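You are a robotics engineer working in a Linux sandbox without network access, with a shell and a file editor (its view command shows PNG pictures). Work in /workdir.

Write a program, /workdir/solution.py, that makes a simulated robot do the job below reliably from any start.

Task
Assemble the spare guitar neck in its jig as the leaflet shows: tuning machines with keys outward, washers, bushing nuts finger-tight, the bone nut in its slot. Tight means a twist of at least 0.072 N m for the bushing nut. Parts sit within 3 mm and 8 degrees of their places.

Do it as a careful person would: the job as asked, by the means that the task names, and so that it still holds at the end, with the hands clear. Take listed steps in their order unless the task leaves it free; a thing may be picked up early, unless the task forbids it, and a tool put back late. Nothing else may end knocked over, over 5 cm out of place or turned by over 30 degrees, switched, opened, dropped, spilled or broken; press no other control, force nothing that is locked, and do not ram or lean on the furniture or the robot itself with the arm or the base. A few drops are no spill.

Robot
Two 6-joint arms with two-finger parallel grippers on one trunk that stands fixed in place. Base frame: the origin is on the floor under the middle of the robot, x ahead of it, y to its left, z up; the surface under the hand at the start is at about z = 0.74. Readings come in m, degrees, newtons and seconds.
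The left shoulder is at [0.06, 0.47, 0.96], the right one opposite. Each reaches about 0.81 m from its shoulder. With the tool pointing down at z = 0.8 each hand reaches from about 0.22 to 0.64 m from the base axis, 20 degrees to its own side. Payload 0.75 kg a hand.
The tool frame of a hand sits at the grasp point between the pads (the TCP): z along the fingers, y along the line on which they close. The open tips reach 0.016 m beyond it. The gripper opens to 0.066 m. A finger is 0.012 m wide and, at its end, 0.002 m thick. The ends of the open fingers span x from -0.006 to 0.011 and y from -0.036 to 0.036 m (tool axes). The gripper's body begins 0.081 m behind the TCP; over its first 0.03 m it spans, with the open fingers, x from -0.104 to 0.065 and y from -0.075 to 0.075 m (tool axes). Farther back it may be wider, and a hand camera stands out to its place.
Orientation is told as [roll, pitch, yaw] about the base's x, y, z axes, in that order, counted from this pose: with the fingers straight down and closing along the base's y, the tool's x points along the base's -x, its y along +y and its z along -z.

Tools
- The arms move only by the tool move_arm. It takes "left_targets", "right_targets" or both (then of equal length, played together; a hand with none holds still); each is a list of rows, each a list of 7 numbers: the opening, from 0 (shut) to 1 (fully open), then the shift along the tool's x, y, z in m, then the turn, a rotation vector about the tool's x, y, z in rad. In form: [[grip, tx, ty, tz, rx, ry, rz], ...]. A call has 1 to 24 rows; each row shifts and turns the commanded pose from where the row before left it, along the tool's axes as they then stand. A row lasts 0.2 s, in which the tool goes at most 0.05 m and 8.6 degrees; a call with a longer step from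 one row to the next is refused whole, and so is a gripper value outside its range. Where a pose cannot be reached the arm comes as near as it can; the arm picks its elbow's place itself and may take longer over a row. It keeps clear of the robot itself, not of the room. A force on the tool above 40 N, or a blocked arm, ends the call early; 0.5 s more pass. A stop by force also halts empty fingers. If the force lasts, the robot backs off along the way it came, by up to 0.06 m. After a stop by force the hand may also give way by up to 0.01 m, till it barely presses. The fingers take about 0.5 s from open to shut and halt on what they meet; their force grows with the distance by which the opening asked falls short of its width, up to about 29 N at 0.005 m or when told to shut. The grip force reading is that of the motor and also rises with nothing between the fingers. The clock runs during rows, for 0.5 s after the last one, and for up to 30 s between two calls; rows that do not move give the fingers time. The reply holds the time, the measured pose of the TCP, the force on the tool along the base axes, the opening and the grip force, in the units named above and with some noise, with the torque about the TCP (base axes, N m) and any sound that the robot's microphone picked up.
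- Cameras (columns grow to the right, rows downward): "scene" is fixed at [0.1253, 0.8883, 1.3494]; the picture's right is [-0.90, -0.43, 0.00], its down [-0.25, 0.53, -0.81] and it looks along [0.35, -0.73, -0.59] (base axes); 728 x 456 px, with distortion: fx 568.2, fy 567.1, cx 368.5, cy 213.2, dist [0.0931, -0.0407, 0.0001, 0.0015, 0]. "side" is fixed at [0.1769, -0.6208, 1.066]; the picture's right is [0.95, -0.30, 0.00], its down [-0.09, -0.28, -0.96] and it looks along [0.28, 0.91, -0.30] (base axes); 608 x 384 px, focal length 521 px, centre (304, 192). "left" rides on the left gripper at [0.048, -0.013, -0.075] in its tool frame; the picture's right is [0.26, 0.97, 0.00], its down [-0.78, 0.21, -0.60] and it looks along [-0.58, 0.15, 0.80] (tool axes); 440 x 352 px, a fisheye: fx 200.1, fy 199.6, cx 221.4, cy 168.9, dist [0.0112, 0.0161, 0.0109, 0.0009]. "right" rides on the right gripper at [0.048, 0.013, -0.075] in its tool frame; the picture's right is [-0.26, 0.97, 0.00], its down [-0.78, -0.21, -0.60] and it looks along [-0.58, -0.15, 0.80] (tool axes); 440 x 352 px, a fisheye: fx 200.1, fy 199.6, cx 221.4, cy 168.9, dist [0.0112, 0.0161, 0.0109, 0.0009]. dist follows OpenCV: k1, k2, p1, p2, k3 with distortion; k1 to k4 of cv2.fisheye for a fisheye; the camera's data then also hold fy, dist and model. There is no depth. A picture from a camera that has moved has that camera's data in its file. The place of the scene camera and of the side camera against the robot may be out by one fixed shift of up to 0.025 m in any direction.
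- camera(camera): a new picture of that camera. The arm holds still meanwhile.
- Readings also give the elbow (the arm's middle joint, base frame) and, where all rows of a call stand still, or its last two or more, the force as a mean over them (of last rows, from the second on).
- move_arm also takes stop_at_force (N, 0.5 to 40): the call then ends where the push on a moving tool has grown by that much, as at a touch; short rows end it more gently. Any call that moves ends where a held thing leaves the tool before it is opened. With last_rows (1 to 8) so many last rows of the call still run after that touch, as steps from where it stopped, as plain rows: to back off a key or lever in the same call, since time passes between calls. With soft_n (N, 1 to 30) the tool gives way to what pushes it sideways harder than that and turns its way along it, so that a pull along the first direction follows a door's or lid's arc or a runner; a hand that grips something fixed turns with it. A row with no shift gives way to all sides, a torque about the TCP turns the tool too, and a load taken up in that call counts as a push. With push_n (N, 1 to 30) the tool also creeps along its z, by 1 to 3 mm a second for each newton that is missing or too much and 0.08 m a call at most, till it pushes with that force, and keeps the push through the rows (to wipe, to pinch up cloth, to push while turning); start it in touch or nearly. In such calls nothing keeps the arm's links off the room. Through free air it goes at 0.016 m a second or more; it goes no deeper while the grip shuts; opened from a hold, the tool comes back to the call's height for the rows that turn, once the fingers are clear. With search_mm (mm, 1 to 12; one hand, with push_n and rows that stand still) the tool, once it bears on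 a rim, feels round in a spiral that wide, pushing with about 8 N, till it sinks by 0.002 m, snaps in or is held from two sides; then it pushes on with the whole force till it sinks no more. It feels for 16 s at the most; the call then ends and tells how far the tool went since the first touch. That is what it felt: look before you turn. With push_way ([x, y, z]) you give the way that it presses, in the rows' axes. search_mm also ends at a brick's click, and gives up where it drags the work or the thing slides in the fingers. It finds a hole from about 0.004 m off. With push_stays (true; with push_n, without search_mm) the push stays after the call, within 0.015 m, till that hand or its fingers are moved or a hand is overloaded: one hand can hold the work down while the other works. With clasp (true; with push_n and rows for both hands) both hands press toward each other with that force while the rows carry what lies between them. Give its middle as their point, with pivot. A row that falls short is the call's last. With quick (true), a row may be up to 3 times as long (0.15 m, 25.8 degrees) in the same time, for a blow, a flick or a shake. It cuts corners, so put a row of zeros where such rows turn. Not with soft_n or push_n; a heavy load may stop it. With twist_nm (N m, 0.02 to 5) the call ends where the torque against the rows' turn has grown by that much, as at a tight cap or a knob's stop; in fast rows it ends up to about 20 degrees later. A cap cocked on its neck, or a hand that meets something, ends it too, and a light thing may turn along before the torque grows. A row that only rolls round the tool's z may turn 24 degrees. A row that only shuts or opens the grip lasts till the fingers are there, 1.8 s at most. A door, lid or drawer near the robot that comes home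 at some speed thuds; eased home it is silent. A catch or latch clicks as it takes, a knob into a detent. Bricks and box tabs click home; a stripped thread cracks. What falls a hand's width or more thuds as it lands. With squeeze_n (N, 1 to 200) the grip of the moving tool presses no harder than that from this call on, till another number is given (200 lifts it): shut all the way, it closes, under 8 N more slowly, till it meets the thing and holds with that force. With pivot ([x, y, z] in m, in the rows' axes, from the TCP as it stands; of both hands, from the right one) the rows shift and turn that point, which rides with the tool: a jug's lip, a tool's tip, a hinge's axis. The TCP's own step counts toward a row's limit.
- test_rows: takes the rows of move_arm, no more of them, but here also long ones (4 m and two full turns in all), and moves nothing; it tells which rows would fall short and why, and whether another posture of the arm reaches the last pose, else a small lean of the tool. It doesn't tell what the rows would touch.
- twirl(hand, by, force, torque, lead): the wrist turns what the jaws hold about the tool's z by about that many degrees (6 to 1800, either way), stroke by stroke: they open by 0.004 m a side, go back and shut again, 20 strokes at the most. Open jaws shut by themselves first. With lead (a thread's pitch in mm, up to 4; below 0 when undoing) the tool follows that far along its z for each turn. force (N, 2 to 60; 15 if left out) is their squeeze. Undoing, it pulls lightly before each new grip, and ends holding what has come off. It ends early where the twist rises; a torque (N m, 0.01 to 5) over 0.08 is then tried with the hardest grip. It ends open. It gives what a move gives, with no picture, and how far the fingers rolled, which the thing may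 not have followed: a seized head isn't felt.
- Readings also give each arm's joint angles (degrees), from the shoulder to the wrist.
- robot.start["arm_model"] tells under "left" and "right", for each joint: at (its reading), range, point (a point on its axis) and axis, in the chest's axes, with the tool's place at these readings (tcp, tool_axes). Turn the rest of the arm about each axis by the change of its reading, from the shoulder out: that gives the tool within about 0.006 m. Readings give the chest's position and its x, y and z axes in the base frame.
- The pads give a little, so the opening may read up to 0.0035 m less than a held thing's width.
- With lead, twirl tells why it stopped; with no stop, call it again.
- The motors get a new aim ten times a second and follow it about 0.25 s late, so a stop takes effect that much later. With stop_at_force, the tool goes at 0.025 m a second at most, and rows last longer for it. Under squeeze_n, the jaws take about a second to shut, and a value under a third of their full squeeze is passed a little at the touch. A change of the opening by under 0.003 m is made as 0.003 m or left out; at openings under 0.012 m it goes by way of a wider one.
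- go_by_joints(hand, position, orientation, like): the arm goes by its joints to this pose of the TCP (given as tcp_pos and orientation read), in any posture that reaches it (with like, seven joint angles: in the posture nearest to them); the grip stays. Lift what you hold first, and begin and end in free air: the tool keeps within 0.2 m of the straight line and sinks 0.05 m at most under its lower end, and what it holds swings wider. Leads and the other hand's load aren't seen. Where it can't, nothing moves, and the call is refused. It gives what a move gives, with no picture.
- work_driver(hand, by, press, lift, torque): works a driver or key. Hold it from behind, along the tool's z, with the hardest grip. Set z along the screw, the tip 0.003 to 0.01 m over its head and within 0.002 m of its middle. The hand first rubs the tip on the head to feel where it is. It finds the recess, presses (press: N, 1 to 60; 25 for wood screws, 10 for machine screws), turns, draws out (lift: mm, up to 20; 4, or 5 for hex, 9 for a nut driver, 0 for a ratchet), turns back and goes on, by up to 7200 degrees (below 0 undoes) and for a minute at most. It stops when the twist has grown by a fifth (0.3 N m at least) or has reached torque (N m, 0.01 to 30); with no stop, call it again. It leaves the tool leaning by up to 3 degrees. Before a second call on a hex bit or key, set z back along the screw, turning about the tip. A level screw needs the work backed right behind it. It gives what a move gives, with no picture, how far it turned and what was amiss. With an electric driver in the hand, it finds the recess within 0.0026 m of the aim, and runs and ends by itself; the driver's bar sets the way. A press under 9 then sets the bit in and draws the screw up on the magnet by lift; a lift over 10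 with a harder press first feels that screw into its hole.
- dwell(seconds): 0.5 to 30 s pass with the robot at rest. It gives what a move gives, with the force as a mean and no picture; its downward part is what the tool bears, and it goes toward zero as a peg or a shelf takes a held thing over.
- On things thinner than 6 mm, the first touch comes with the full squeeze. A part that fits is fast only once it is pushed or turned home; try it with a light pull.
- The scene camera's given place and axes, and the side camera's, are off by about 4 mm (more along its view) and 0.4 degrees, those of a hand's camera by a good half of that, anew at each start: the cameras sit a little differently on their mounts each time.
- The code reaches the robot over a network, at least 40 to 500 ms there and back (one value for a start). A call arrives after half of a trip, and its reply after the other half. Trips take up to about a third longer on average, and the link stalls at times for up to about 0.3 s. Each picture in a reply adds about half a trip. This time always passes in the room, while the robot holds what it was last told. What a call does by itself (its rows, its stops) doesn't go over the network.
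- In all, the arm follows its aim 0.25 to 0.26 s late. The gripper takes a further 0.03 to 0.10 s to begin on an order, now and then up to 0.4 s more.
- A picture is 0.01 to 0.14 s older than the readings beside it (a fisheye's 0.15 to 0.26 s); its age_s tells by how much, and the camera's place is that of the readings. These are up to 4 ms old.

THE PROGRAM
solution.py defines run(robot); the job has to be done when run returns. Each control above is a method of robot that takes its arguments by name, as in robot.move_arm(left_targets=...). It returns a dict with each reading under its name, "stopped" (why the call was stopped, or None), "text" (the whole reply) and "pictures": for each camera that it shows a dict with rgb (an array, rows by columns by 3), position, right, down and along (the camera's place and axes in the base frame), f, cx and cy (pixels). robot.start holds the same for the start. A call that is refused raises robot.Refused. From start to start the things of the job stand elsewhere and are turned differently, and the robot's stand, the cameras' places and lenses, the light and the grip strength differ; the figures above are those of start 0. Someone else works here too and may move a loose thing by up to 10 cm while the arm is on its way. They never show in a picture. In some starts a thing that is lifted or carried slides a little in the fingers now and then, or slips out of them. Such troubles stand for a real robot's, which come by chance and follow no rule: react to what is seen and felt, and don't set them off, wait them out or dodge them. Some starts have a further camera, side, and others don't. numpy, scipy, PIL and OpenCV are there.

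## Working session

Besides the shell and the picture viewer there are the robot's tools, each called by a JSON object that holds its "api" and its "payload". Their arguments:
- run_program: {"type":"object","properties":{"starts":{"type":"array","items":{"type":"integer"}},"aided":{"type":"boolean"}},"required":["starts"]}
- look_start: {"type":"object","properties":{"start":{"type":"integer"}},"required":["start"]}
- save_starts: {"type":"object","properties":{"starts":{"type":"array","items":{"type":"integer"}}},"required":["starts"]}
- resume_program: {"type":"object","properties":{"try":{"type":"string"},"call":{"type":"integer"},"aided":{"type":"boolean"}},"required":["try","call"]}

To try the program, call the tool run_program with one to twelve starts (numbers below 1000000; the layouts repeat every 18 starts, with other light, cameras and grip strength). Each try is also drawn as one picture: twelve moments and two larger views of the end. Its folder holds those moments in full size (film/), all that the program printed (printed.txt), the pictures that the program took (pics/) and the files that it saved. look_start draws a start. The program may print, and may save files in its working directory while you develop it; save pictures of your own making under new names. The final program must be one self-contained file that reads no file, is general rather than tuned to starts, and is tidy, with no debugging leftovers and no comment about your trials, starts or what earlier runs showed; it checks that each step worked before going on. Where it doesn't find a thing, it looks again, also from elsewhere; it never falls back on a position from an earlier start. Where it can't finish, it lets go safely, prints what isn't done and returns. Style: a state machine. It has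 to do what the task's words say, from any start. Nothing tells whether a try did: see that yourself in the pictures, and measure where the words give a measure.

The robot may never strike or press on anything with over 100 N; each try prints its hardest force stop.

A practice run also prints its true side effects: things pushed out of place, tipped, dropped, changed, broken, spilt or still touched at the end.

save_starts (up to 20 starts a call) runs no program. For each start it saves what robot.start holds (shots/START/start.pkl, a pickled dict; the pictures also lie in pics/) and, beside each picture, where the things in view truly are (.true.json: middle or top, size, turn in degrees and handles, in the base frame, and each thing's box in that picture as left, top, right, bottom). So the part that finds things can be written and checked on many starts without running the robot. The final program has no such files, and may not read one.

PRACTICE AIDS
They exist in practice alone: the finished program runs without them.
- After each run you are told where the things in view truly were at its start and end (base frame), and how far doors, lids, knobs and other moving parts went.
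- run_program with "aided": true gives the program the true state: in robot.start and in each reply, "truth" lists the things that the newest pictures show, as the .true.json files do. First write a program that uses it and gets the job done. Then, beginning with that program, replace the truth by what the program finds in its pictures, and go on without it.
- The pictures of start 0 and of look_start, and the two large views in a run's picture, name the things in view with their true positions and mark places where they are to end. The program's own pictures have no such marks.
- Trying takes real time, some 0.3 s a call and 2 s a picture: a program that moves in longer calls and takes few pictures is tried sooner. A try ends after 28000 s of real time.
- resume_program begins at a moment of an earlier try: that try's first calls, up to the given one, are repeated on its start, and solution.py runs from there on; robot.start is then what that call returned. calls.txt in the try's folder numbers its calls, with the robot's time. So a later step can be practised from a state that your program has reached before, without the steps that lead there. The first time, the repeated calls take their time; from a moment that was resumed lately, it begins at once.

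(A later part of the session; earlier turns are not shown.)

{"api": "run_program", "payload": {"starts": [1,2,4,7,12,13,0,3,6,9,10,15], "aided": true}}

```text
start 1: the program ran to its end; ended at 893 s after 475 calls; force stops 0; side effects: none; picture: runs/056_start1/film.png
truly, at the start (base frame, m): guitar neck middle [0.633, 0.215, 0.775], turned -90.0 degrees; tuning machine middle [0.374, 0.491, 0.76], turned -99.0 degrees; washer middle [0.407, 0.128, 0.749], turned -88.0 degrees; tuning machine middle [0.338, 0.353, 0.76], turned 160.0 degrees; washer middle [0.382, 0.087, 0.749], turned -95.0 degrees; tuning machine middle [0.407, 0.416, 0.76], turned 86.0 degrees; washer middle [0.376, 0.044, 0.749], turned -96.0 degrees; tuning machine middle [0.398, 0.328, 0.76], turned -163.0 degrees; washer middle [0.372, -0.011, 0.749], turned -92.0 degrees; tuning machine middle [0.366, 0.255, 0.76], turned -134.0 degrees; washer middle [0.417, -0.026, 0.749], turned -90.0 degrees; tuning machine middle [0.461, 0.479, 0.76], turned -169.0 degrees; washer middle [0.377, -0.071, 0.749], turned -81.0 degrees; bone nut middle [0.383, -0.103, 0.76], turned -90.0 degrees; bushing nut middle [0.458, 0.282, 0.746], turned 149.0 degrees; bushing nut middle [0.58, 0.096, 0.746], turned -104.0 degrees
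truly, at the end (base frame, m): guitar neck middle [0.633, 0.215, 0.775], turned -90.0 degrees; tuning machine middle [0.45, 0.007, 0.76], turned -7.0 degrees; washer middle [0.407, 0.128, 0.749], turned -88.0 degrees; tuning machine middle [0.43, 0.039, 0.761], turned -2.0 degrees; washer middle [0.382, 0.087, 0.749], turned -95.0 degrees; tuning machine middle [0.554, 0.015, 0.78], turned -91.0 degrees; washer middle [0.376, 0.044, 0.749], turned -96.0 degrees; tuning machine middle [0.555, -0.065, 0.78], turned -91.0 degrees; washer middle [0.372, -0.011, 0.749], turned -92.0 degrees; tuning machine middle [0.48, 0.015, 0.78], turned 89.0 degrees; washer middle [0.416, -0.026, 0.749], turned -89.0 degrees; tuning machine middle [0.553, -0.025, 0.781], turned -90.0 degrees; washer middle [0.377, -0.071, 0.749], turned -81.0 degrees; bone nut middle [0.383, -0.103, 0.76], turned -90.0 degrees; bushing nut middle [0.458, 0.282, 0.746], turned 149.0 degrees; bushing nut middle [0.452, 0.089, 0.746], turned -102.0 degrees
machines: a tuning machine does not go into its pocket
machines: the fingers do not get down round a tuning machine
machines: the fingers have missed a tuning machine
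machines: no tuning machine can be brought to its place
machines: no tuning machine can be brought to its place
machines: no tuning machine can be brought to its place
machines: no tuning machine can be brought to its place
Not done: a tuning machine is not in its pocket
Not done: a tuning machine is not in its pocket
Not done: the neck is not in the jig
Not done: a washer is not on its post
Not done: a washer is not on its post
Not done: a washer is not on its post
Not done: a washer is not on its post
Not done: a washer is not on its post
Not done: a washer is not on its post
Not done: a bushing nut is not tight
Not done: a bushing nut is not tight
Not done: a bushing nut is not tight
Not done: a bushing nut is not tight
Not done: a bushing nut is not tight
Not done: a bushing nut is not tight
Not done: a bone nut is not in its slot

start 2: the program ran to its end; ended at 860 s after 462 calls; force stops 0; side effects: none; picture: runs/056_start2/film.png
truly, at the start (base frame, m): guitar neck middle [0.633, 0.215, 0.775], turned -90.0 degrees; tuning machine middle [0.459, 0.32, 0.76], turned 166.0 degrees; washer middle [0.371, 0.088, 0.749], turned -89.0 degrees; tuning machine middle [0.376, 0.385, 0.76], turned -135.0 degrees; washer middle [0.391, 0.125, 0.749], turned -81.0 degrees; tuning machine middle [0.354, 0.177, 0.76], turned 60.0 degrees; washer middle [0.376, 0.043, 0.749], turned -78.0 degrees; tuning machine middle [0.37, 0.453, 0.76], turned -117.0 degrees; washer middle [0.416, 0.065, 0.749], turned -91.0 degrees; tuning machine middle [0.422, 0.254, 0.76], turned -86.0 degrees; washer middle [0.378, 0.008, 0.749], turned -98.0 degrees; tuning machine middle [0.453, 0.123, 0.76], turned 140.0 degrees; washer middle [0.38, -0.042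, 0.749], turned -77.0 degrees; bone nut middle [0.383, -0.103, 0.76], turned -90.0 degrees; bushing nut middle [0.58, 0.347, 0.746], turned 11.0 degrees; bushing nut middle [0.46, -0.03, 0.746], turned -96.0 degrees
truly, at the end (base frame, m): guitar neck middle [0.633, 0.215, 0.775], turned -90.0 degrees; tuning machine middle [0.554, -0.025, 0.78], turned -90.0 degrees; tuning machine middle [0.478, 0.015, 0.78], turned 89.0 degrees; tuning machine middle [0.48, -0.025, 0.78], turned 89.0 degrees; tuning machine middle [0.555, -0.065, 0.78], turned -90.0 degrees; tuning machine middle [0.554, 0.015, 0.78], turned -91.0 degrees; washer middle [0.378, 0.008, 0.749], turned -98.0 degrees; tuning machine middle [0.453, 0.123, 0.76], turned 140.0 degrees; washer middle [0.38, -0.042, 0.749], turned -77.0 degrees; bone nut middle [0.383, -0.103, 0.76], turned -90.0 degrees; bushing nut middle [0.453, -0.1, 0.746], turned -79.0 degrees
machines: a tuning machine does not stand flat in its pocket
machines: the fingers do not get down round a tuning machine
machines: no tuning machine can be brought to its place
machines: no tuning machine can be brought to its place
machines: no tuning machine can be brought to its place
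machines: no tuning machine can be brought to its place
machines: no tuning machine can be brought to its place
Not done: a tuning machine is not in its pocket
Not done: the neck is not in the jig
Not done: a washer is not on its post
Not done: a washer is not on its post
Not done: a washer is not on its post
Not done: a washer is not on its post
Not done: a washer is not on its post
Not done: a washer is not on its post
Not done: a bushing nut is not tight
Not done: a bushing nut is not tight
Not done: a bushing nut is not tight
Not done: a bushing nut is not tight
Not done: a bushing nut is not tight
Not done: a bushing nut is not tight
Not done: a bone nut is not in its slot

start 4: the program ran to its end; ended at 732 s after 349 calls; force stops 0; side effects: none; picture: runs/056_start4/film.png
truly, at the start (base frame, m): guitar neck middle [0.633, 0.215, 0.775], turned -90.0 degrees; tuning machine middle [0.401, 0.576, 0.76], turned 65.0 degrees; washer middle [0.385, 0.115, 0.749], turned -91.0 degrees; tuning machine middle [0.368, 0.233, 0.76], turned -128.0 degrees; washer middle [0.403, 0.079, 0.757], turned -90.0 degrees; tuning machine middle [0.449, 0.151, 0.76], turned -149.0 degrees; washer middle [0.368, 0.043, 0.754], turned -97.0 degrees; tuning machine middle [0.374, 0.295, 0.76], turned -91.0 degrees; washer middle [0.374, 0.005, 0.749], turned -80.0 degrees; tuning machine middle [0.452, 0.487, 0.76], turned -48.0 degrees; washer middle [0.389, -0.028, 0.749], turned -88.0 degrees; tuning machine middle [0.438, 0.343, 0.76], turned 14.0 degrees; washer middle [0.37, -0.064, 0.753], turned -84.0 degrees; bone nut middle [0.383, -0.103, 0.76], turned -90.0 degrees; bushing nut middle [0.442, 0.391, 0.746], turned 173.0 degrees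; bushing nut middle [0.504, -0.163, 0.746], turned -18.0 degrees
truly, at the end (base frame, m): guitar neck middle [0.633, 0.215, 0.775], turned -90.0 degrees; tuning machine middle [0.553, -0.025, 0.782], turned -90.0 degrees; washer middle [0.385, 0.115, 0.749], turned -91.0 degrees; tuning machine middle [0.369, 0.237, 0.76], turned -117.0 degrees; washer middle [0.403, 0.079, 0.757], turned -90.0 degrees; tuning machine middle [0.526, -0.083, 0.764], turned -50.0 degrees; washer middle [0.368, 0.043, 0.754], turned -97.0 degrees; tuning machine middle [0.438, -0.026, 0.76], turned 13.0 degrees; washer middle [0.374, 0.005, 0.749], turned -80.0 degrees; tuning machine middle [0.555, 0.015, 0.78], turned -90.0 degrees; washer middle [0.389, -0.028, 0.749], turned -88.0 degrees; tuning machine middle [0.45, -0.058, 0.76], turned -78.0 degrees; washer middle [0.37, -0.064, 0.753], turned -84.0 degrees; bone nut middle [0.383, -0.103, 0.76], turned -90.0 degrees; bushing nut middle [0.442, 0.391, 0.746], turned 173.0 degrees; bushing nut middle [0.504, -0.163, 0.746], turned -18.0 degrees
machines: the fingers do not get down round a tuning machine
machines: the fingers have lost a tuning machine
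machines: the fingers have lost a tuning machine
machines: no tuning machine can be reached
machines: no tuning machine can be reached
Not done: a tuning machine is not in its pocket
Not done: a tuning machine is not in its pocket
Not done: a tuning machine is not in its pocket
Not done: a tuning machine is not in its pocket
Not done: the neck is not in the jig
Not done: a washer is not on its post
Not done: a washer is not on its post
Not done: a washer is not on its post
Not done: a washer is not on its post
Not done: a washer is not on its post
Not done: a washer is not on its post
Not done: a bushing nut is not tight
Not done: a bushing nut is not tight
Not done: a bushing nut is not tight
Not done: a bushing nut is not tight
Not done: a bushing nut is not tight
Not done: a bushing nut is not tight
Not done: a bone nut is not in its slot

start 7: the program ran to its end; ended at 1404 s after 906 calls; force stops 0; side effects: none; picture: runs/056_start7/film.png
truly, at the start (base frame, m): guitar neck middle [0.633, 0.215, 0.775], turned -90.0 degrees; tuning machine middle [0.422, 0.442, 0.76], turned 97.0 degrees; washer middle [0.378, 0.119, 0.749], turned -95.0 degrees; tuning machine middle [0.416, 0.359, 0.76], turned -131.0 degrees; washer middle [0.415, 0.077, 0.753], turned -92.0 degrees; tuning machine middle [0.391, 0.517, 0.76], turned 130.0 degrees; washer middle [0.375, 0.086, 0.749], turned -77.0 degrees; tuning machine middle [0.446, 0.537, 0.76], turned -2.0 degrees; washer middle [0.375, 0.004, 0.749], turned -103.0 degrees; tuning machine middle [0.4, 0.263, 0.76], turned 43.0 degrees; washer middle [0.403, -0.029, 0.757], turned -90.0 degrees; tuning machine middle [0.45, 0.026, 0.76], turned 73.0 degrees; washer middle [0.416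, -0.061, 0.749], turned -91.0 degrees; bone nut middle [0.383, -0.103, 0.76], turned -90.0 degrees; bushing nut middle [0.374, -0.055, 0.754], turned 89.0 degrees; bushing nut middle [0.348, 0.348, 0.746], turned 157.0 degrees
truly, at the end (base frame, m): guitar neck middle [0.518, 0.215, 0.783], turned -90.0 degrees; tuning machine middle [0.48, -0.065, 0.78], turned 89.0 degrees; washer middle [0.494, 0.015, 0.786], turned -142.0 degrees; tuning machine middle [0.48, 0.015, 0.78], turned 89.0 degrees; washer middle [0.54, 0.015, 0.786], turned -131.0 degrees; tuning machine middle [0.48, -0.025, 0.78], turned 90.0 degrees; washer middle [0.494, -0.025, 0.786], turned -127.0 degrees; tuning machine middle [0.554, -0.025, 0.78], turned -90.0 degrees; washer middle [0.54, -0.065, 0.786], turned 129.0 degrees; tuning machine middle [0.554, 0.015, 0.78], turned -91.0 degrees; washer middle [0.539, -0.024, 0.786], turned -98.0 degrees; tuning machine middle [0.554, -0.065, 0.78], turned -91.0 degrees; washer middle [0.494, -0.065, 0.786], turned 122.0 degrees; bone nut middle [0.383, -0.103, 0.76], turned -90.0 degrees; bushing nut middle [0.494, -0.065, 0.79], turned 70.0 degrees; bushing nut middle [0.54, 0.015, 0.79], turned 141.0 degrees
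machines: the fingers do not get down round a bushing nut
washers: the fingers have missed a washer
washers: stopped in row 3 (right hand): the held thing left the tool; the commanded pose is now the measured one
nuts: no bushing nut can be brought to its place
nuts: no bushing nut can be brought to its place
nuts: no bushing nut can be brought to its place
nuts: no bushing nut can be brought to its place
nuts: no bushing nut can be brought to its place
Not done: a bushing nut is not tight
Not done: a bone nut is not in its slot

start 12: the program ran to its end; ended at 986 s after 482 calls; force stops 0; side effects: none; picture: runs/056_start12/film.png
truly, at the start (base frame, m): guitar neck middle [0.633, 0.215, 0.775], turned -90.0 degrees; tuning machine middle [0.349, 0.547, 0.76], turned -159.0 degrees; washer middle [0.406, 0.128, 0.749], turned -99.0 degrees; tuning machine middle [0.378, 0.429, 0.76], turned 170.0 degrees; washer middle [0.384, 0.093, 0.749], turned -99.0 degrees; tuning machine middle [0.427, 0.509, 0.76], turned -51.0 degrees; washer middle [0.378, 0.042, 0.749], turned -64.0 degrees; tuning machine middle [0.418, 0.276, 0.76], turned -39.0 degrees; washer middle [0.391, 0.008, 0.753], turned -97.0 degrees; tuning machine middle [0.339, 0.342, 0.76], turned -32.0 degrees; washer middle [0.403, -0.029, 0.757], turned -90.0 degrees; tuning machine middle [0.462, 0.11, 0.76], turned -180.0 degrees; washer middle [0.377, -0.068, 0.749], turned -59.0 degrees; bone nut middle [0.383, -0.103, 0.76], turned -90.0 degrees; bushing nut middle [0.589, 0.363, 0.746], turned 70.0 degrees; bushing nut middle [0.421, 0.192, 0.746], turned 21.0 degrees
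truly, at the end (base frame, m): guitar neck middle [0.634, 0.214, 0.775], turned -90.0 degrees; tuning machine middle [0.459, -0.033, 0.76], turned -12.0 degrees; washer middle [0.406, 0.128, 0.749], turned -99.0 degrees; tuning machine middle [0.38, 0.507, 0.76], turned 171.0 degrees; washer middle [0.384, 0.093, 0.749], turned -99.0 degrees; tuning machine middle [0.441, -0.009, 0.76], turned -23.0 degrees; washer middle [0.378, 0.042, 0.749], turned -64.0 degrees; tuning machine middle [0.555, -0.065, 0.78], turned -91.0 degrees; washer middle [0.391, 0.008, 0.753], turned -97.0 degrees; tuning machine middle [0.554, 0.015, 0.78], turned -90.0 degrees; washer middle [0.403, -0.029, 0.757], turned -90.0 degrees; tuning machine middle [0.552, -0.025, 0.783], turned -90.0 degrees; washer middle [0.377, -0.068, 0.749], turned -59.0 degrees; bone nut middle [0.383, -0.103, 0.76], turned -90.0 degrees; bushing nut middle [0.589, 0.363, 0.746], turned 70.0 degrees; bushing nut middle [0.421, 0.192, 0.746], turned 21.0 degrees
machines: the fingers do not get down round a tuning machine
machines: a tuning machine is not where it was
machines: the fingers do not get down round a tuning machine
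machines: a tuning machine is not where it was
machines: a tuning machine does not stand flat in its pocket
Not done: a tuning machine is not in its pocket
Not done: a tuning machine is not in its pocket
Not done: a tuning machine is not in its pocket
Not done: a tuning machine is not in its pocket
Not done: the neck is not in the jig
Not done: a washer is not on its post
Not done: a washer is not on its post
Not done: a washer is not on its post
Not done: a washer is not on its post
Not done: a washer is not on its post
Not done: a washer is not on its post
Not done: a bushing nut is not tight
Not done: a bushing nut is not tight
Not done: a bushing nut is not tight
Not done: a bushing nut is not tight
Not done: a bushing nut is not tight
Not done: a bushing nut is not tight
Not done: a bone nut is not in its slot

start 13: the program ran to its end; ended at 1873 s after 1013 calls; force stops 0; side effects: none; picture: runs/056_start13/film.png
truly, at the start (base frame, m): guitar neck middle [0.583, 0.115, 0.775], turned -90.0 degrees; tuning machine middle [0.34, 0.323, 0.76], turned 84.0 degrees; washer middle [0.364, 0.018, 0.753], turned -84.0 degrees; tuning machine middle [0.319, 0.394, 0.76], turned -53.0 degrees; washer middle [0.353, -0.021, 0.757], turned -90.0 degrees; tuning machine middle [0.293, 0.243, 0.76], turned -87.0 degrees; washer middle [0.326, -0.056, 0.749], turned -107.0 degrees; tuning machine middle [0.406, 0.277, 0.76], turned 163.0 degrees; washer middle [0.353, -0.093, 0.757], turned -90.0 degrees; tuning machine middle [0.314, 0.139, 0.76], turned 100.0 degrees; washer middle [0.353, -0.129, 0.757], turned -90.0 degrees; tuning machine middle [0.401, -0.141, 0.76], turned 131.0 degrees; washer middle [0.327, -0.167, 0.749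], turned -91.0 degrees; bone nut middle [0.333, -0.203, 0.76], turned -90.0 degrees; bushing nut middle [0.535, 0.158, 0.746], turned 179.0 degrees; bushing nut middle [0.395, 0.044, 0.746], turned -138.0 degrees
truly, at the end (base frame, m): guitar neck middle [0.466, 0.115, 0.783], turned -90.0 degrees; tuning machine middle [0.504, -0.125, 0.78], turned -90.0 degrees; washer middle [0.444, -0.085, 0.786], turned -149.0 degrees; tuning machine middle [0.504, -0.085, 0.78], turned -90.0 degrees; washer middle [0.444, -0.164, 0.786], turned -52.0 degrees; tuning machine middle [0.43, -0.085, 0.78], turned 90.0 degrees; washer middle [0.49, -0.125, 0.786], turned -92.0 degrees; tuning machine middle [0.504, -0.165, 0.78], turned -90.0 degrees; washer middle [0.49, -0.165, 0.786], turned -103.0 degrees; tuning machine middle [0.43, -0.165, 0.78], turned 90.0 degrees; washer middle [0.444, -0.125, 0.786], turned -97.0 degrees; tuning machine middle [0.43, -0.125, 0.78], turned 90.0 degrees; washer middle [0.49, -0.085, 0.786], turned -73.0 degrees; bone nut middle [0.333, -0.203, 0.76], turned -90.0 degrees; bushing nut middle [0.444, -0.125, 0.79], turned 98.0 degrees; bushing nut middle [0.321, 0.112, 0.746], turned -28.0 degrees
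machines: the fingers have lost a tuning machine
neck: the neck is not where it should be
neck: the neck is not where it should be
washers: a washer is not where it was
nuts: a bushing nut is not where it was
nuts: a bushing nut is not where it was
nuts: no bushing nut can be brought to its place
nuts: no bushing nut can be brought to its place
nuts: no bushing nut can be brought to its place
Not done: a bushing nut is not tight
Not done: a bone nut is not in its slot

start 0: the program ran to its end; ended at 1492 s after 645 calls; force stops 0; side effects: none; picture: runs/056_start0/film.png
truly, at the start (base frame, m): guitar neck middle [0.633, 0.215, 0.775], turned -90.0 degrees; tuning machine middle [0.39, 0.483, 0.76], turned 97.0 degrees; washer middle [0.383, 0.117, 0.749], turned -96.0 degrees; tuning machine middle [0.358, 0.346, 0.76], turned -98.0 degrees; washer middle [0.375, 0.076, 0.749], turned -71.0 degrees; tuning machine middle [0.436, 0.217, 0.76], turned 27.0 degrees; washer middle [0.403, 0.043, 0.757], turned -90.0 degrees; tuning machine middle [0.403, 0.398, 0.76], turned -80.0 degrees; washer middle [0.403, 0.007, 0.757], turned -90.0 degrees; tuning machine middle [0.433, 0.559, 0.76], turned -110.0 degrees; washer middle [0.363, -0.029, 0.749], turned -91.0 degrees; tuning machine middle [0.347, 0.27, 0.76], turned -62.0 degrees; washer middle [0.403, -0.065, 0.757], turned -90.0 degrees; bone nut middle [0.383, -0.103, 0.76], turned -90.0 degrees; bushing nut middle [0.364, 0.44, 0.746], turned 124.0 degrees; bushing nut middle [0.604, 0.255, 0.746], turned -33.0 degrees
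truly, at the end (base frame, m): guitar neck middle [0.633, 0.215, 0.775], turned -90.0 degrees; tuning machine middle [0.501, 0.468, 0.772], turned 87.0 degrees; washer middle [0.556, 0.432, 0.753], turned -53.0 degrees; tuning machine middle [0.393, 0.251, 0.76], turned -110.0 degrees; washer middle [0.375, 0.076, 0.749], turned -71.0 degrees; tuning machine middle [0.526, 0.185, 0.772], turned 40.0 degrees; washer middle [0.403, 0.043, 0.757], turned -90.0 degrees; tuning machine middle [0.42, 0.494, 0.76], turned -74.0 degrees; washer middle [0.355, 0.419, 0.741], turned -45.0 degrees; tuning machine middle [0.423, 0.282, 0.751], turned -101.0 degrees; washer middle [0.363, -0.029, 0.749], turned -91.0 degrees; tuning machine middle [0.423, 0.205, 0.751], turned 112.0 degrees; washer middle [0.403, -0.065, 0.757], turned -90.0 degrees; bone nut middle [0.496, -0.114, 0.742], turned 80.0 degrees; bushing nut middle [0.462, 0.122, 0.746], turned 88.0 degrees; bushing nut middle [0.604, 0.255, 0.746], turned -33.0 degrees

start 3: the program ran to its end; ended at 1069 s after 458 calls; force stops 0; side effects: none; picture: runs/056_start3/film.png
truly, at the start (base frame, m): guitar neck middle [0.633, 0.215, 0.775], turned -90.0 degrees; tuning machine middle [0.361, 0.183, 0.76], turned -16.0 degrees; washer middle [0.375, 0.114, 0.749], turned -88.0 degrees; tuning machine middle [0.363, 0.528, 0.76], turned 124.0 degrees; washer middle [0.403, 0.079, 0.757], turned -90.0 degrees; tuning machine middle [0.426, 0.384, 0.76], turned 155.0 degrees; washer middle [0.389, 0.042, 0.749], turned -95.0 degrees; tuning machine middle [0.421, 0.225, 0.76], turned -149.0 degrees; washer middle [0.403, 0.007, 0.757], turned -90.0 degrees; tuning machine middle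 [0.443, 0.023, 0.76], turned -178.0 degrees; washer middle [0.403, -0.029, 0.757], turned -90.0 degrees; tuning machine middle [0.423, 0.321, 0.76], turned -118.0 degrees; washer middle [0.392, -0.063, 0.753], turned -95.0 degrees; bone nut middle [0.383, -0.103, 0.76], turned -90.0 degrees; bushing nut middle [0.403, -0.168, 0.746], turned 104.0 degrees; bushing nut middle [0.429, 0.281, 0.746], turned 23.0 degrees
truly, at the end (base frame, m): guitar neck middle [0.633, 0.215, 0.775], turned -90.0 degrees; tuning machine middle [0.461, 0.465, 0.76], turned 5.0 degrees; washer middle [0.375, 0.114, 0.749], turned -88.0 degrees; tuning machine middle [0.38, 0.493, 0.76], turned 115.0 degrees; washer middle [0.4, 0.325, 0.741], turned -66.0 degrees; tuning machine middle [0.386, 0.347, 0.76], turned 146.0 degrees; washer middle [0.389, 0.042, 0.749], turned -95.0 degrees; tuning machine middle [0.422, 0.134, 0.768], turned -156.0 degrees; washer middle [0.448, 0.504, 0.741], turned -28.0 degrees; tuning machine middle [0.46, 0.16, 0.76], turned -172.0 degrees; washer middle [0.403, -0.029, 0.757], turned -90.0 degrees; tuning machine middle [0.511, 0.34, 0.772], turned -119.0 degrees; washer middle [0.392, -0.063, 0.753], turned -95.0 degrees; bone nut middle [0.432, -0.177, 0.742], turned 83.0 degrees; bushing nut middle [0.373, -0.164, 0.746], turned 107.0 degrees; bushing nut middle [0.583, 0.482, 0.746], turned 150.0 degrees

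start 6: the program ran to its end; ended at 1225 s after 483 calls; force stops 0; side effects: none; picture: runs/056_start6/film.png
truly, at the start (base frame, m): guitar neck middle [0.633, 0.215, 0.775], turned -90.0 degrees; tuning machine middle [0.372, 0.468, 0.76], turned -98.0 degrees; washer middle [0.37, 0.115, 0.753], turned -90.0 degrees; tuning machine middle [0.41, 0.291, 0.76], turned 37.0 degrees; washer middle [0.374, 0.076, 0.749], turned -75.0 degrees; tuning machine middle [0.388, 0.395, 0.76], turned -100.0 degrees; washer middle [0.403, 0.043, 0.757], turned -90.0 degrees; tuning machine middle [0.446, 0.374, 0.76], turned -3.0 degrees; washer middle [0.403, 0.007, 0.757], turned -90.0 degrees; tuning machine middle [0.333, 0.245, 0.76], turned 16.0 degrees; washer middle [0.388, -0.025, 0.749], turned -88.0 degrees; tuning machine middle [0.41, 0.214, 0.76], turned -90.0 degrees; washer middle [0.403, -0.065, 0.757], turned -90.0 degrees; bone nut middle [0.383, -0.103, 0.76], turned -90.0 degrees; bushing nut middle [0.608, 0.09, 0.746], turned -145.0 degrees; bushing nut middle [0.501, -0.13, 0.746], turned 82.0 degrees
truly, at the end (base frame, m): guitar neck middle [0.633, 0.215, 0.775], turned -90.0 degrees; tuning machine middle [0.46, 0.129, 0.76], turned -180.0 degrees; washer middle [0.37, 0.115, 0.753], turned -90.0 degrees; tuning machine middle [0.376, 0.233, 0.76], turned 25.0 degrees; washer middle [0.374, 0.076, 0.749], turned -75.0 degrees; tuning machine middle [0.467, 0.464, 0.767], turned -82.0 degrees; washer middle [0.403, 0.043, 0.757], turned -90.0 degrees; tuning machine middle [0.463, 0.448, 0.754], turned 45.0 degrees; washer middle [0.44, 0.208, 0.741], turned -69.0 degrees; tuning machine middle [0.406,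 0.233, 0.748], turned -34.0 degrees; washer middle [0.465, -0.09, 0.741], turned -100.0 degrees; tuning machine middle [0.54, 0.39, 0.772], turned -63.0 degrees; washer middle [0.403, -0.065, 0.757], turned -90.0 degrees; bone nut middle [0.427, -0.193, 0.745], turned -101.0 degrees; bushing nut middle [0.608, 0.09, 0.746], turned -145.0 degrees; bushing nut middle [0.435, -0.093, 0.746], turned 90.0 degrees

start 9: the program ran to its end; ended at 862 s after 428 calls; force stops 0; side effects: none; picture: runs/056_start9/film.png
truly, at the start (base frame, m): guitar neck middle [0.633, 0.215, 0.775], turned -90.0 degrees; tuning machine middle [0.406, 0.526, 0.76], turned 86.0 degrees; washer middle [0.413, 0.128, 0.749], turned -89.0 degrees; tuning machine middle [0.364, 0.388, 0.76], turned -116.0 degrees; washer middle [0.383, 0.093, 0.749], turned -89.0 degrees; tuning machine middle [0.436, 0.369, 0.76], turned -20.0 degrees; washer middle [0.403, 0.043, 0.757], turned -90.0 degrees; tuning machine middle [0.369, 0.269, 0.76], turned -69.0 degrees; washer middle [0.389, 0.005, 0.749], turned -76.0 degrees; tuning machine middle [0.388, 0.448, 0.76], turned -59.0 degrees; washer middle [0.403, -0.029, 0.757], turned -90.0 degrees; tuning machine middle [0.441, 0.19, 0.76], turned -167.0 degrees; washer middle [0.403, -0.065, 0.757], turned -90.0 degrees; bone nut middle [0.383, -0.103, 0.76], turned -90.0 degrees; bushing nut middle [0.423, 0.258, 0.746], turned -6.0 degrees; bushing nut middle [0.569, 0.131, 0.746], turned 50.0 degrees
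truly, at the end (base frame, m): guitar neck middle [0.633, 0.215, 0.775], turned -90.0 degrees; tuning machine middle [0.539, 0.348, 0.772], turned 148.0 degrees; washer middle [0.413, 0.128, 0.749], turned -89.0 degrees; tuning machine middle [0.362, 0.393, 0.76], turned -108.0 degrees; washer middle [0.389, 0.488, 0.747], turned -22.0 degrees; tuning machine middle [0.39, 0.366, 0.76], turned -90.0 degrees; washer middle [0.406, 0.234, 0.741], turned -73.0 degrees; tuning machine middle [0.516, 0.266, 0.772], turned -59.0 degrees; washer middle [0.389, 0.005, 0.749], turned -76.0 degrees; tuning machine middle [0.438, 0.431, 0.76], turned -62.0 degrees; washer middle [0.403, -0.029, 0.757], turned -90.0 degrees; tuning machine middle [0.513, 0.51, 0.791], turned -134.0 degrees; washer middle [0.403, -0.065, 0.757], turned -90.0 degrees; bone nut middle [0.465, -0.195, 0.742], turned -94.0 degrees; bushing nut middle [0.496, 0.378, 0.758], turned 19.0 degrees; bushing nut middle [0.414, 0.216, 0.746], turned 45.0 degrees

start 10: the program ran to its end; ended at 1053 s after 485 calls; force stops 0; side effects: none; picture: runs/056_start10/film.png
truly, at the start (base frame, m): guitar neck middle [0.633, 0.215, 0.775], turned -90.0 degrees; tuning machine middle [0.456, 0.459, 0.76], turned -153.0 degrees; washer middle [0.416, 0.125, 0.749], turned -92.0 degrees; tuning machine middle [0.358, 0.525, 0.76], turned 109.0 degrees; washer middle [0.388, 0.092, 0.749], turned -82.0 degrees; tuning machine middle [0.39, 0.467, 0.76], turned 117.0 degrees; washer middle [0.377, 0.054, 0.749], turned -85.0 degrees; tuning machine middle [0.424, 0.36, 0.76], turned -66.0 degrees; washer middle [0.389, 0.009, 0.749], turned -87.0 degrees; tuning machine middle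 [0.44, 0.295, 0.76], turned -1.0 degrees; washer middle [0.389, -0.028, 0.749], turned -82.0 degrees; tuning machine middle [0.449, 0.211, 0.76], turned 108.0 degrees; washer middle [0.38, -0.063, 0.749], turned -77.0 degrees; bone nut middle [0.384, -0.103, 0.76], turned -90.0 degrees; bushing nut middle [0.391, 0.283, 0.746], turned -50.0 degrees; bushing nut middle [0.579, 0.302, 0.746], turned -30.0 degrees
truly, at the end (base frame, m): guitar neck middle [0.633, 0.215, 0.775], turned -90.0 degrees; tuning machine middle [0.454, 0.2, 0.76], turned 169.0 degrees; washer middle [0.416, 0.125, 0.749], turned -92.0 degrees; tuning machine middle [0.536, 0.135, 0.772], turned -6.0 degrees; washer middle [0.388, 0.092, 0.749], turned -82.0 degrees; tuning machine middle [0.483, 0.133, 0.772], turned 77.0 degrees; washer middle [0.377, 0.054, 0.749], turned -85.0 degrees; tuning machine middle [0.523, 0.329, 0.772], turned -68.0 degrees; washer middle [0.389, 0.009, 0.749], turned -87.0 degrees; tuning machine middle [0.541, 0.221, 0.772], turned 0.0 degrees; washer middle [0.416, -0.182, 0.741], turned -99.0 degrees; tuning machine middle [0.393, 0.438, 0.76], turned 135.0 degrees; washer middle [0.381, -0.065, 0.749], turned -70.0 degrees; bone nut middle [0.476, -0.162, 0.745], turned -105.0 degrees; bushing nut middle [0.456, 0.169, 0.746], turned -59.0 degrees; bushing nut middle [0.438, 0.284, 0.746], turned -39.0 degrees

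start 15: the program ran to its end; ended at 1109 s after 530 calls; force stops 0; side effects: none; picture: runs/056_start15/film.png
truly, at the start (base frame, m): guitar neck middle [0.633, 0.215, 0.775], turned -90.0 degrees; tuning machine middle [0.386, 0.544, 0.76], turned 133.0 degrees; washer middle [0.38, 0.121, 0.749], turned -104.0 degrees; tuning machine middle [0.415, 0.351, 0.76], turned -79.0 degrees; washer middle [0.403, 0.079, 0.757], turned -90.0 degrees; tuning machine middle [0.341, 0.303, 0.76], turned 73.0 degrees; washer middle [0.367, 0.056, 0.749], turned -87.0 degrees; tuning machine middle [0.346, 0.43, 0.76], turned 123.0 degrees; washer middle [0.378, 0.016, 0.749], turned -80.0 degrees; tuning machine middle [0.42, 0.276, 0.76], turned -156.0 degrees; washer middle [0.413, -0.024, 0.753], turned -82.0 degrees; tuning machine middle [0.416, 0.204, 0.76], turned 38.0 degrees; washer middle [0.415, -0.057, 0.749], turned -90.0 degrees; bone nut middle [0.383, -0.103, 0.76], turned -90.0 degrees; bushing nut middle [0.569, 0.315, 0.746], turned -49.0 degrees; bushing nut middle [0.569, 0.271, 0.746], turned 178.0 degrees
truly, at the end (base frame, m): guitar neck middle [0.633, 0.215, 0.775], turned -90.0 degrees; tuning machine middle [0.432, 0.337, 0.76], turned 125.0 degrees; washer middle [0.489, 0.088, 0.753], turned -99.0 degrees; tuning machine middle [0.42, 0.362, 0.76], turned -2.0 degrees; washer middle [0.403, 0.079, 0.757], turned -90.0 degrees; tuning machine middle [0.449, 0.17, 0.76], turned 76.0 degrees; washer middle [0.367, 0.056, 0.749], turned -87.0 degrees; tuning machine middle [0.382, 0.378, 0.76], turned 112.0 degrees; washer middle [0.378, 0.016, 0.749], turned -80.0 degrees; tuning machine middle [0.384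, 0.262, 0.76], turned -165.0 degrees; tuning machine middle [0.456, 0.271, 0.76], turned -168.0 degrees; washer middle [0.413, -0.049, 0.749], turned -89.0 degrees; bone nut middle [0.441, -0.061, 0.747], turned 180.0 degrees; bushing nut middle [0.527, 0.089, 0.758], turned -70.0 degrees; bushing nut middle [0.379, 0.301, 0.746], turned 105.0 degrees; bushing nut middle [0.571, 0.056, 0.746], turned 64.0 degrees
```

```bash
cd /workdir; for s in 1 2; do echo "=== $s"; grep -v " sight \| in hand\| landed\| picked\|== state" runs/056_start$s/debug.txt | sed -n '8,200p' | grep -v "found washer" | cut -c1-150 | head -90; done
```

```text
=== 1
64 body 65 [-132.   36.    0.] -0.5
64 bodies [116.   -0.3  22. ] 0.0 [-134.6   35.    -0. ] -0.0
64 found tuning machine [-59.3 519.8   0. ] 0 107
64 found tuning machine [-123.8  367.7   -0. ] 0 104
64 found tuning machine [-157.8  519.4    0. ] 0 102
64 found tuning machine [-174.7  392.9   -0. ] 0 100
64 found tuning machine [-95.7 440.6  -0. ] 0 93
64 found tuning machine [-161.8  291.1    0. ] 0 70
64 found bushing nut [-50.3 274.6  -0. ] 0 151
64 found bushing nut [-145.5  225.8   -0. ] 0 135
64 found bushing nut [ 62.4 121.4  -0. ] 0 132
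64 found bushing nut [-91.8 190.6   0. ] 0 128
64 found bone nut [-135.   -78.2   15.3] 0 115
64 found bushing nut [-58.8 307.8  -0. ] 0 108
64 found bushing nut [64.5 22.6 12. ] 180 103
64 fetch aside bushing nut [ 62.4 121.4  -0. ] 0 left 16 [-66. 116.] 16
67 rivals [(126, 0), (107, 180), (79, 90)]
90 put down [-65.7 115.2  -0.3] 0 [ 0.3 -0.8 -0.3]
92 fetch tuning machine [-95.7 440.6  -0. ] 0 (23.0, 40.0) left -32 None
113 seat [-0.6  0.1  1.6] 0.2 0.1
123 seat [-0.1  0.5  1.7] 0.4 0.2
133 seat [-0.5  0.3  2. ] 0.3 -0.2
144 seat [-0.2  0.4  1.9] 0.5 0.0
146 TROUBLE machines Trouble('a tuning machine does not go into its pocket')
154 put down [-66.9 163.    2.8] 7 [-0.8 -0.4  1.5]
157 fetch tuning machine [-66.8 163.6   0. ] 0 (23.0, 40.0) left -32 None
178 seat [-0.2  0.1  0.1] 0.3 -0.2
182 machine (23.0, 40.0) [-0.6 -0.5 -0.1] 3.8 1.8
182 fetch tuning machine [-59.3 519.8   0. ] 0 (23.0, 0.0) left -12 [-66.  -4.]
202 put down [-66.8  -4.   -2.2] 0 [-0.8 -0.1 -2.2]
204 fetch tuning machine [-66.8  -4.    0. ] 0 (23.0, 0.0) right -28 None
239 seat [3.1 0.9 2.4] 0.7 -0.1
249 seat [ 0.2  0.  -0.5] 0.0 -0.2
253 machine (23.0, 0.0) [-0.5  0.  -0.5] 0.3 1.5
253 fetch tuning machine [-157.8  519.4    0. ] 0 (23.0, -40.0) left 0 [-78.  44.]
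280 put down [-79.3  43.2  -0.1] 0 [-1.3 -0.8 -0.1]
282 fetch tuning machine [-79.3  43.2   0. ] 0 (23.0, -40.0) right 16 None
312 TROUBLE machines Trouble('the fingers do not get down round a tuning machine')
322 found tuning machine [83.  30.1 32.4] 138 85
322 fetch tuning machine [-174.7  392.9   -0. ] 0 (23.0, -40.0) left 8 [-78.  44.]
359 put down [-77.   42.7   6.3] 1 [ 0.9 -1.3  6.3]
361 fetch tuning machine [-77.   42.7   0. ] 0 (23.0, -40.0) right -12 None
365 fetch tuning machine [-82.2  47.8  -0.3] 0 (23.0, -40.0) right 16 None
370 fetch tuning machine [-123.8  367.7   -0. ] 0 (23.0, -40.0) left 28 [-66. -52.]
389 put down [-65.2 -53.2   1.1] 0 [ 0.8 -1.1  1.1]
391 fetch tuning machine [-65.2 -53.1   0. ] 0 (23.0, -40.0) right -12 None
413 seat [0.1 0.6 1.2] 0.2 0.1
417 machine (23.0, -40.0) [-1.2 -0.1 -0.1] 2.2 -1.2
417 fetch tuning machine [-161.8  291.1    0. ] 0 (-23.0, 40.0) left -16 None
440 seat [-0.9 -0.2  0.5] 0.2 -0.0
444 machine (-23.0, 40.0) [-0.5 -0.6  0.4] 2.0 -1.9
444 fetch tuning machine [-81.1  45.1  -0.8] 0 (-23.0, 0.0) right 12 [-78. -28.]
456 TROUBLE machines Trouble('the fingers have missed a tuning machine')
466 found tuning machine [ 81.4 -14.7  32.4] 138 132
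466 TROUBLE machines Trouble('no tuning machine can be brought to its place')
468 TROUBLE machines Trouble('no tuning machine can be brought to its place')
470 TROUBLE machines Trouble('no tuning machine can be brought to its place')
472 TROUBLE machines Trouble('no tuning machine can be brought to its place')
=== 2
64 body 62 [-132.   36.    0.] -0.5
64 bodies [116.1  -0.2  22. ] 0.0 [-134.5   35.2   -0. ] -0.0
64 found tuning machine [-54.9 159.3   0. ] 0 118
64 found tuning machine [-54.5 360.4   0. ] 0 116
64 found tuning machine [-110.2  278.5   -0. ] 0 115
64 found tuning machine [-151.   195.6   -0. ] 0 112
64 found tuning machine [-151.3  420.7   -0. ] 0 108
64 found tuning machine [-160.2  485.8   -0. ] 0 88
64 found bushing nut [-153.3 -145.    -0. ] 0 170
64 found bushing nut [-57.3  -4.7   0. ] 0 161
64 found bushing nut [ -64.5 -119.9    0. ] 0 140
64 found bushing nut [ 62.2 372.2   0. ] 0 127
64 found bushing nut [-64.   37.6  -0. ] 0 126
64 found bone nut [-135.1  -77.6   15.3] 0 125
64 found bushing nut [53.4 81.3 -0. ] 0 123
64 fetch aside bushing nut [-57.3  -4.7   0. ] 0 right 12 [-66. -76.] 12
66 rivals [(136, 0), (123, 180)]
87 put down [-64.2 -75.4   0. ] 0 [1.8 0.6 0. ]
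89 fetch aside bushing nut [-64.   37.6  -0. ] 0 left 4 [-66.  92.] 4
92 rivals [(189, 0), (129, 180), (97, 90)]
109 put down [-66.2  90.8  -0.3] 0 [-0.2 -1.2 -0.3]
111 fetch aside bushing nut [53.4 81.3 -0. ] 0 left 20 [-66. 188.] 20
113 rivals [(141, 0), (115, 180), (75, 90)]
131 put down [-65.5 187.4  -0.7] 0 [ 0.5 -0.6 -0.7]
133 fetch tuning machine [-110.2  278.5   -0. ] 0 (23.0, 40.0) left 28 None
160 seat [-1.8 -0.1  0.6] 0.3 -0.3
164 machine (23.0, 40.0) [-0.1  0.5  1.2] 8.6 -1.0
173 machine (23.0, 40.0) [-0.9  0.3 -0.1] 7.3 -3.1
173 TROUBLE machines Trouble('a tuning machine does not stand flat in its pocket')
175 fetch aside tuning machine [22.1 40.3 19.3] 7 left 25 [-65. 212.] 25
197 put down [-61.2 213.5  19.4] 39 [-0.7 -0.4 -1.8]
199 fetch tuning machine [-64.3 212.1   0. ] 0 (23.0, 40.0) left -28 None
202 fetch tuning machine [-64.1 207.8  -0.1] 0 (23.0, 40.0) left 40 None
226 seat [-1.  -0.1  0.6] 0.4 -0.0
230 machine (23.0, 40.0) [-0.7 -0.4 -0.5] 0.7 1.9
230 fetch tuning machine [-54.5 360.4   0. ] 0 (23.0, 0.0) left -12 [-66.  -4.]
249 put down [-66.4  -4.2  -0.9] 0 [-0.4 -0.2 -0.9]
251 fetch tuning machine [-66.4  -4.2   0. ] 0 (23.0, 0.0) right -24 None
283 seat [ 0.2 -0.3 -0.6] 0.2 0.2
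287 machine (23.0, 0.0) [-0.5 -0.1 -0.7] 2.2 1.4
287 fetch tuning machine [-160.2  485.8   -0. ] 0 (23.0, -40.0) left 0 [-78.  44.]
311 put down [-78.7  42.3   0.2] 0 [-0.7 -1.7  0.2]
313 fetch tuning machine [-78.7  42.3   0. ] 0 (23.0, -40.0) right 12 None
341 seat [-0.7 -0.1 -0.5] 0.2 0.3
345 machine (23.0, -40.0) [-0.3  0.7 -0.4] 2.7 -0.4
345 fetch tuning machine [-151.3  420.7   -0. ] 0 (-23.0, 40.0) left -16 None
367 seat [-1.3  0.4 -0.3] 0.3 0.1
371 machine (-23.0, 40.0) [-0.  -0.7 -0.3] 3.9 -1.8
371 fetch tuning machine [-54.9 159.3   0. ] 0 (-23.0, 0.0) left 40 None
386 TROUBLE machines Trouble('the fingers do not get down round a tuning machine')
395 found tuning machine [  5.4 -41.8  54.4] 138 133
395 fetch tuning machine [-151.   195.6   -0. ] 0 (-23.0, 0.0) left 16 [-66. -28.]
413 put down [-66.5 -29.5  -0.1] 0 [-0.5 -1.5 -0.1]
415 fetch tuning machine [-66.5 -29.5   0. ] 0 (-23.0, 0.0) right -8 None
443 seat [-1.  -0.   0.2] 0.2 -0.3
447 machine (-23.0, 0.0) [ 0.5 -0.5 -0.6] 2.1 -1.6
447 TROUBLE machines Trouble('no tuning machine can be brought to its place')
452 TROUBLE machines Trouble('no tuning machine can be brought to its place')
454 TROUBLE machines Trouble('no tuning machine can be brought to its place')
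456 TROUBLE machines Trouble('no tuning machine can be brought to its place')
458 TROUBLE machines Trouble('no tuning machine can be brought to its place')
```

```bash
cd /workdir; for r in runs/056_start* runs/052_start*; do grep -B4 "do not get down\|have missed" $r/debug.txt | grep -v "^--" | sed "s#^#${r:5} #" | cut -c1-170; done | grep -v "== state" | head -120; cat tmp/k.py
```

```text
056_start0 417 sight tuning machine [-0.4  1.1  0.3  0.   0.   2.2] 0.9
056_start0 419 sight tuning machine [-0.1  1.   0.1  0.  -0.   0.9] 0.87
056_start0 423 landed [ 0.1  0.  -0.2]
056_start0 424 picked [ 0.3 -0.5 -0. ] 18.9
056_start0 425 TROUBLE Trouble('the fingers have missed a tuning machine')
056_start0 489 rivals [(132, 90)]
056_start0 491 sight bushing nut [ 0.  -1.1 -0.   0.  -0.  -4.2] 1.0
056_start0 497 landed [-0.2 -0.4  1.1]
056_start0 498 picked [-1.3  7.5  0.3] 0.0
056_start0 499 TROUBLE Trouble('the fingers have missed a bushing nut')
056_start0 512 rivals [(148, 90)]
056_start0 514 sight bushing nut [-1.6  0.3  0.  -0.  -0.   0.1] 1.05
056_start0 518 landed [ 0.1 -0.1  0.8]
056_start0 519 picked [-0.7  0.1 -0.7] 0.0
056_start0 520 TROUBLE Trouble('the fingers have missed a bushing nut')
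056_start1 282 fetch tuning machine [-79.3  43.2   0. ] 0 (23.0, -40.0) right 16 None
056_start1 286 sight tuning machine [-0.1  0.2 -0.6 -0.   0.   2. ] 1.0
056_start1 288 sight tuning machine [-0.1 -0.5 -0.2 -0.   0.  -2.1] 0.97
056_start1 312 landed [ 0.7 -0.4  3. ]
056_start1 312 TROUBLE machines Trouble('the fingers do not get down round a tuning machine')
056_start1 448 sight tuning machine [ 1.1  3.1  0.   0.   0.  -0.4] 0.98
056_start1 450 sight tuning machine [ 0.5  0.3  0.1 -0.  -0.   0.6] 0.84
056_start1 454 landed [ 0.1 -0.4  1.1]
056_start1 455 picked [0.8 0.1 1. ] 0.0
056_start1 456 TROUBLE machines Trouble('the fingers have missed a tuning machine')
056_start10 409 rivals [(132, 90)]
056_start10 411 sight bushing nut [-0.1 -1.1  0.   0.  -0.   2.2] 0.95
056_start10 429 landed [-0.9 -0.3  0.4]
056_start10 430 picked [ 0.6  0.1 -0.4] 0.0
056_start10 431 TROUBLE Trouble('the fingers have missed a bushing nut')
056_start10 452 rivals []
056_start10 454 sight bushing nut [-0.4 -0.9 -0.  -0.  -0.   1. ] 1.06
056_start10 464 landed [ 0.1  0.1 -0. ]
056_start10 465 picked [0.5 0.8 0.2] 0.0
056_start10 466 TROUBLE Trouble('the fingers have missed a bushing nut')
056_start12 237 fetch tuning machine [-78.9  18.8   0. ] 0 (23.0, -40.0) right 16 None
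056_start12 240 sight tuning machine [ 0.2 -0.  -0.6  0.  -0.   0.8] 1.08
056_start12 242 sight tuning machine [ 0.2 -0.4 -0.1 -0.  -0.  -1.1] 1.03
056_start12 264 landed [ 0.7 -0.3  3.5]
056_start12 264 TROUBLE machines Trouble('the fingers do not get down round a tuning machine')
056_start12 331 fetch tuning machine [-85.7  24.3  -0.2] 0 (23.0, -40.0) right -12 None
056_start12 334 sight tuning machine [ 1.4 -1.6  0.1 -0.   0.  -1. ] 0.84
056_start12 336 sight tuning machine [-1.1  0.4 -0.1  0.  -0.  -1.7] 0.83
056_start12 360 landed [ 0.7 -0.6  3.3]
056_start12 360 TROUBLE machines Trouble('the fingers do not get down round a tuning machine')
056_start15 247 sight bushing nut [ 0.   0.6 -0.   0.  -0.   4.2] 1.32
056_start15 247 rivals [(127, 0), (107, 180), (94, 90)]
056_start15 249 sight bushing nut [-0.4  0.7 -0.   0.  -0.   2.6] 1.23
056_start15 273 landed [ 0.2 -1.   5. ]
056_start15 273 TROUBLE Trouble('the fingers do not get down round a bushing nut')
056_start15 328 dropped 12 bone nut [-65.9 -54.1] h 44.2 -> [([-83.0, -47.0, 8.0], 88)]
056_start15 349 sight washer [-1.   0.2 -0.  -0.   0.   0. ] 1.29
056_start15 351 sight washer [ 0.1 -0.3 -0.  -0.   0.   0. ] 1.42
056_start15 373 landed [0.8 0.5 4.8]
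056_start15 373 TROUBLE Trouble('the fingers do not get down round a washer')
056_start2 371 fetch tuning machine [-54.9 159.3   0. ] 0 (-23.0, 0.0) left 40 None
056_start2 374 sight tuning machine [-0.4 -1.2 -0.1  0.   0.   0.8] 1.12
056_start2 376 sight tuning machine [ 0.1  0.4 -0.6 -0.   0.   0.4] 1.08
056_start2 386 landed [-0.1  0.1  2.6]
056_start2 386 TROUBLE machines Trouble('the fingers do not get down round a tuning machine')
056_start3 426 sight tuning machine [-1.7 -0.9 -0.1 -0.   0.  -2.7] 0.49
056_start3 428 sight tuning machine [-0.8  0.2  0.   0.  -0.  -0.6] 0.53
056_start3 432 landed [ 0.5 -0.5 -0.8]
056_start3 433 picked [ 0.   0.2 -0.5] 0.0
056_start3 434 TROUBLE Trouble('the fingers have missed a tuning machine')
056_start4 204 fetch tuning machine [-79.1  -5.3   0. ] 0 (23.0, -40.0) right 12 None
056_start4 207 sight tuning machine [ 0.3  0.1 -0.5  0.  -0.   1.4] 1.19
056_start4 209 sight tuning machine [ 0.1 -0.   0.   0.  -0.  -0.6] 0.87
056_start4 225 landed [ 1.  -0.4  2.8]
056_start4 225 TROUBLE machines Trouble('the fingers do not get down round a tuning machine')
056_start6 413 sight tuning machine [-1.7 -0.7  0.1  0.   0.   0.3] 0.55
056_start6 415 sight tuning machine [-0.8 -0.  -0.1  0.  -0.   0.4] 0.55
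056_start6 425 landed [0.2 0.3 0.1]
056_start6 426 picked [-0.5 -0.1  0. ] 0.0
056_start6 427 TROUBLE Trouble('the fingers have missed a tuning machine')
056_start6 462 sight tuning machine [ 0.3  1.6 -0.3 -0.   0.  -0. ] 0.55
056_start6 464 sight tuning machine [ 0.6  0.2 -0.   0.   0.  -0.2] 0.55
056_start6 468 landed [-0.8 -0.4 -0.4]
056_start6 469 picked [ 0.3 -0.9 -1. ] 0.0
056_start6 470 TROUBLE Trouble('the fingers have missed a tuning machine')
056_start7 67 sight bushing nut [-0.5  0.   0.  -0.   0.  -7.3] 1.43
056_start7 67 rivals [(146, 0), (100, 180), (101, 90)]
056_start7 69 sight bushing nut [-0.4  0.4 -0.  -0.  -0.  -0.9] 1.48
056_start7 91 landed [-0.4 -0.9  4.9]
056_start7 91 TROUBLE machines Trouble('the fingers do not get down round a bushing nut')
056_start7 576 sight washer [-0.3 -0.1 -0.   0.  -0.  -0. ] 0.85
056_start7 578 sight washer [ 0.4  0.3  0.  -0.   0.  -0. ] 1.14
056_start7 588 landed [ 0.6 -0.1  0.4]
056_start7 590 picked [ 1.3 -1.3  2.3] 0.0
056_start7 591 TROUBLE washers Trouble('the fingers have missed a washer')
052_start4 886 sight washer [-0.4 -0.3 -0.   0.   0.   0. ] 0.92
052_start4 888 sight washer [ 0.4  0.1  0.   0.  -0.   0. ] 1.03
052_start4 898 landed [ 0.8 -0.3 -0. ]
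052_start4 900 picked [ 1.7 -0.3  2.4] 0.0
052_start4 901 TROUBLE washers Trouble('the fingers have missed a washer')
from logs import *
import sys
log=load(sys.argv[1])
for e in log:
    if int(sys.argv[2])<=e.get('n',-1)<=int(sys.argv[3]):
        s=e.get('side') or 'left'; r=e['reply']
        print(e['n'],e['kind'],'t=%.1f'%e['clock'],s,[len(v) for k,v in e['args'].items() if k.endswith('targets')],carry(e.get('tool',e['pose']),TIP).round(1) if 'pose' in e else '',r.get(s+'_gripper_width'),r.get(s+'_gripper_force'),r.get(s+'_ft_force'),[l for l in (e.get('text') or '').split('\n') if 'sound' in l or 'stopped' in l])
```

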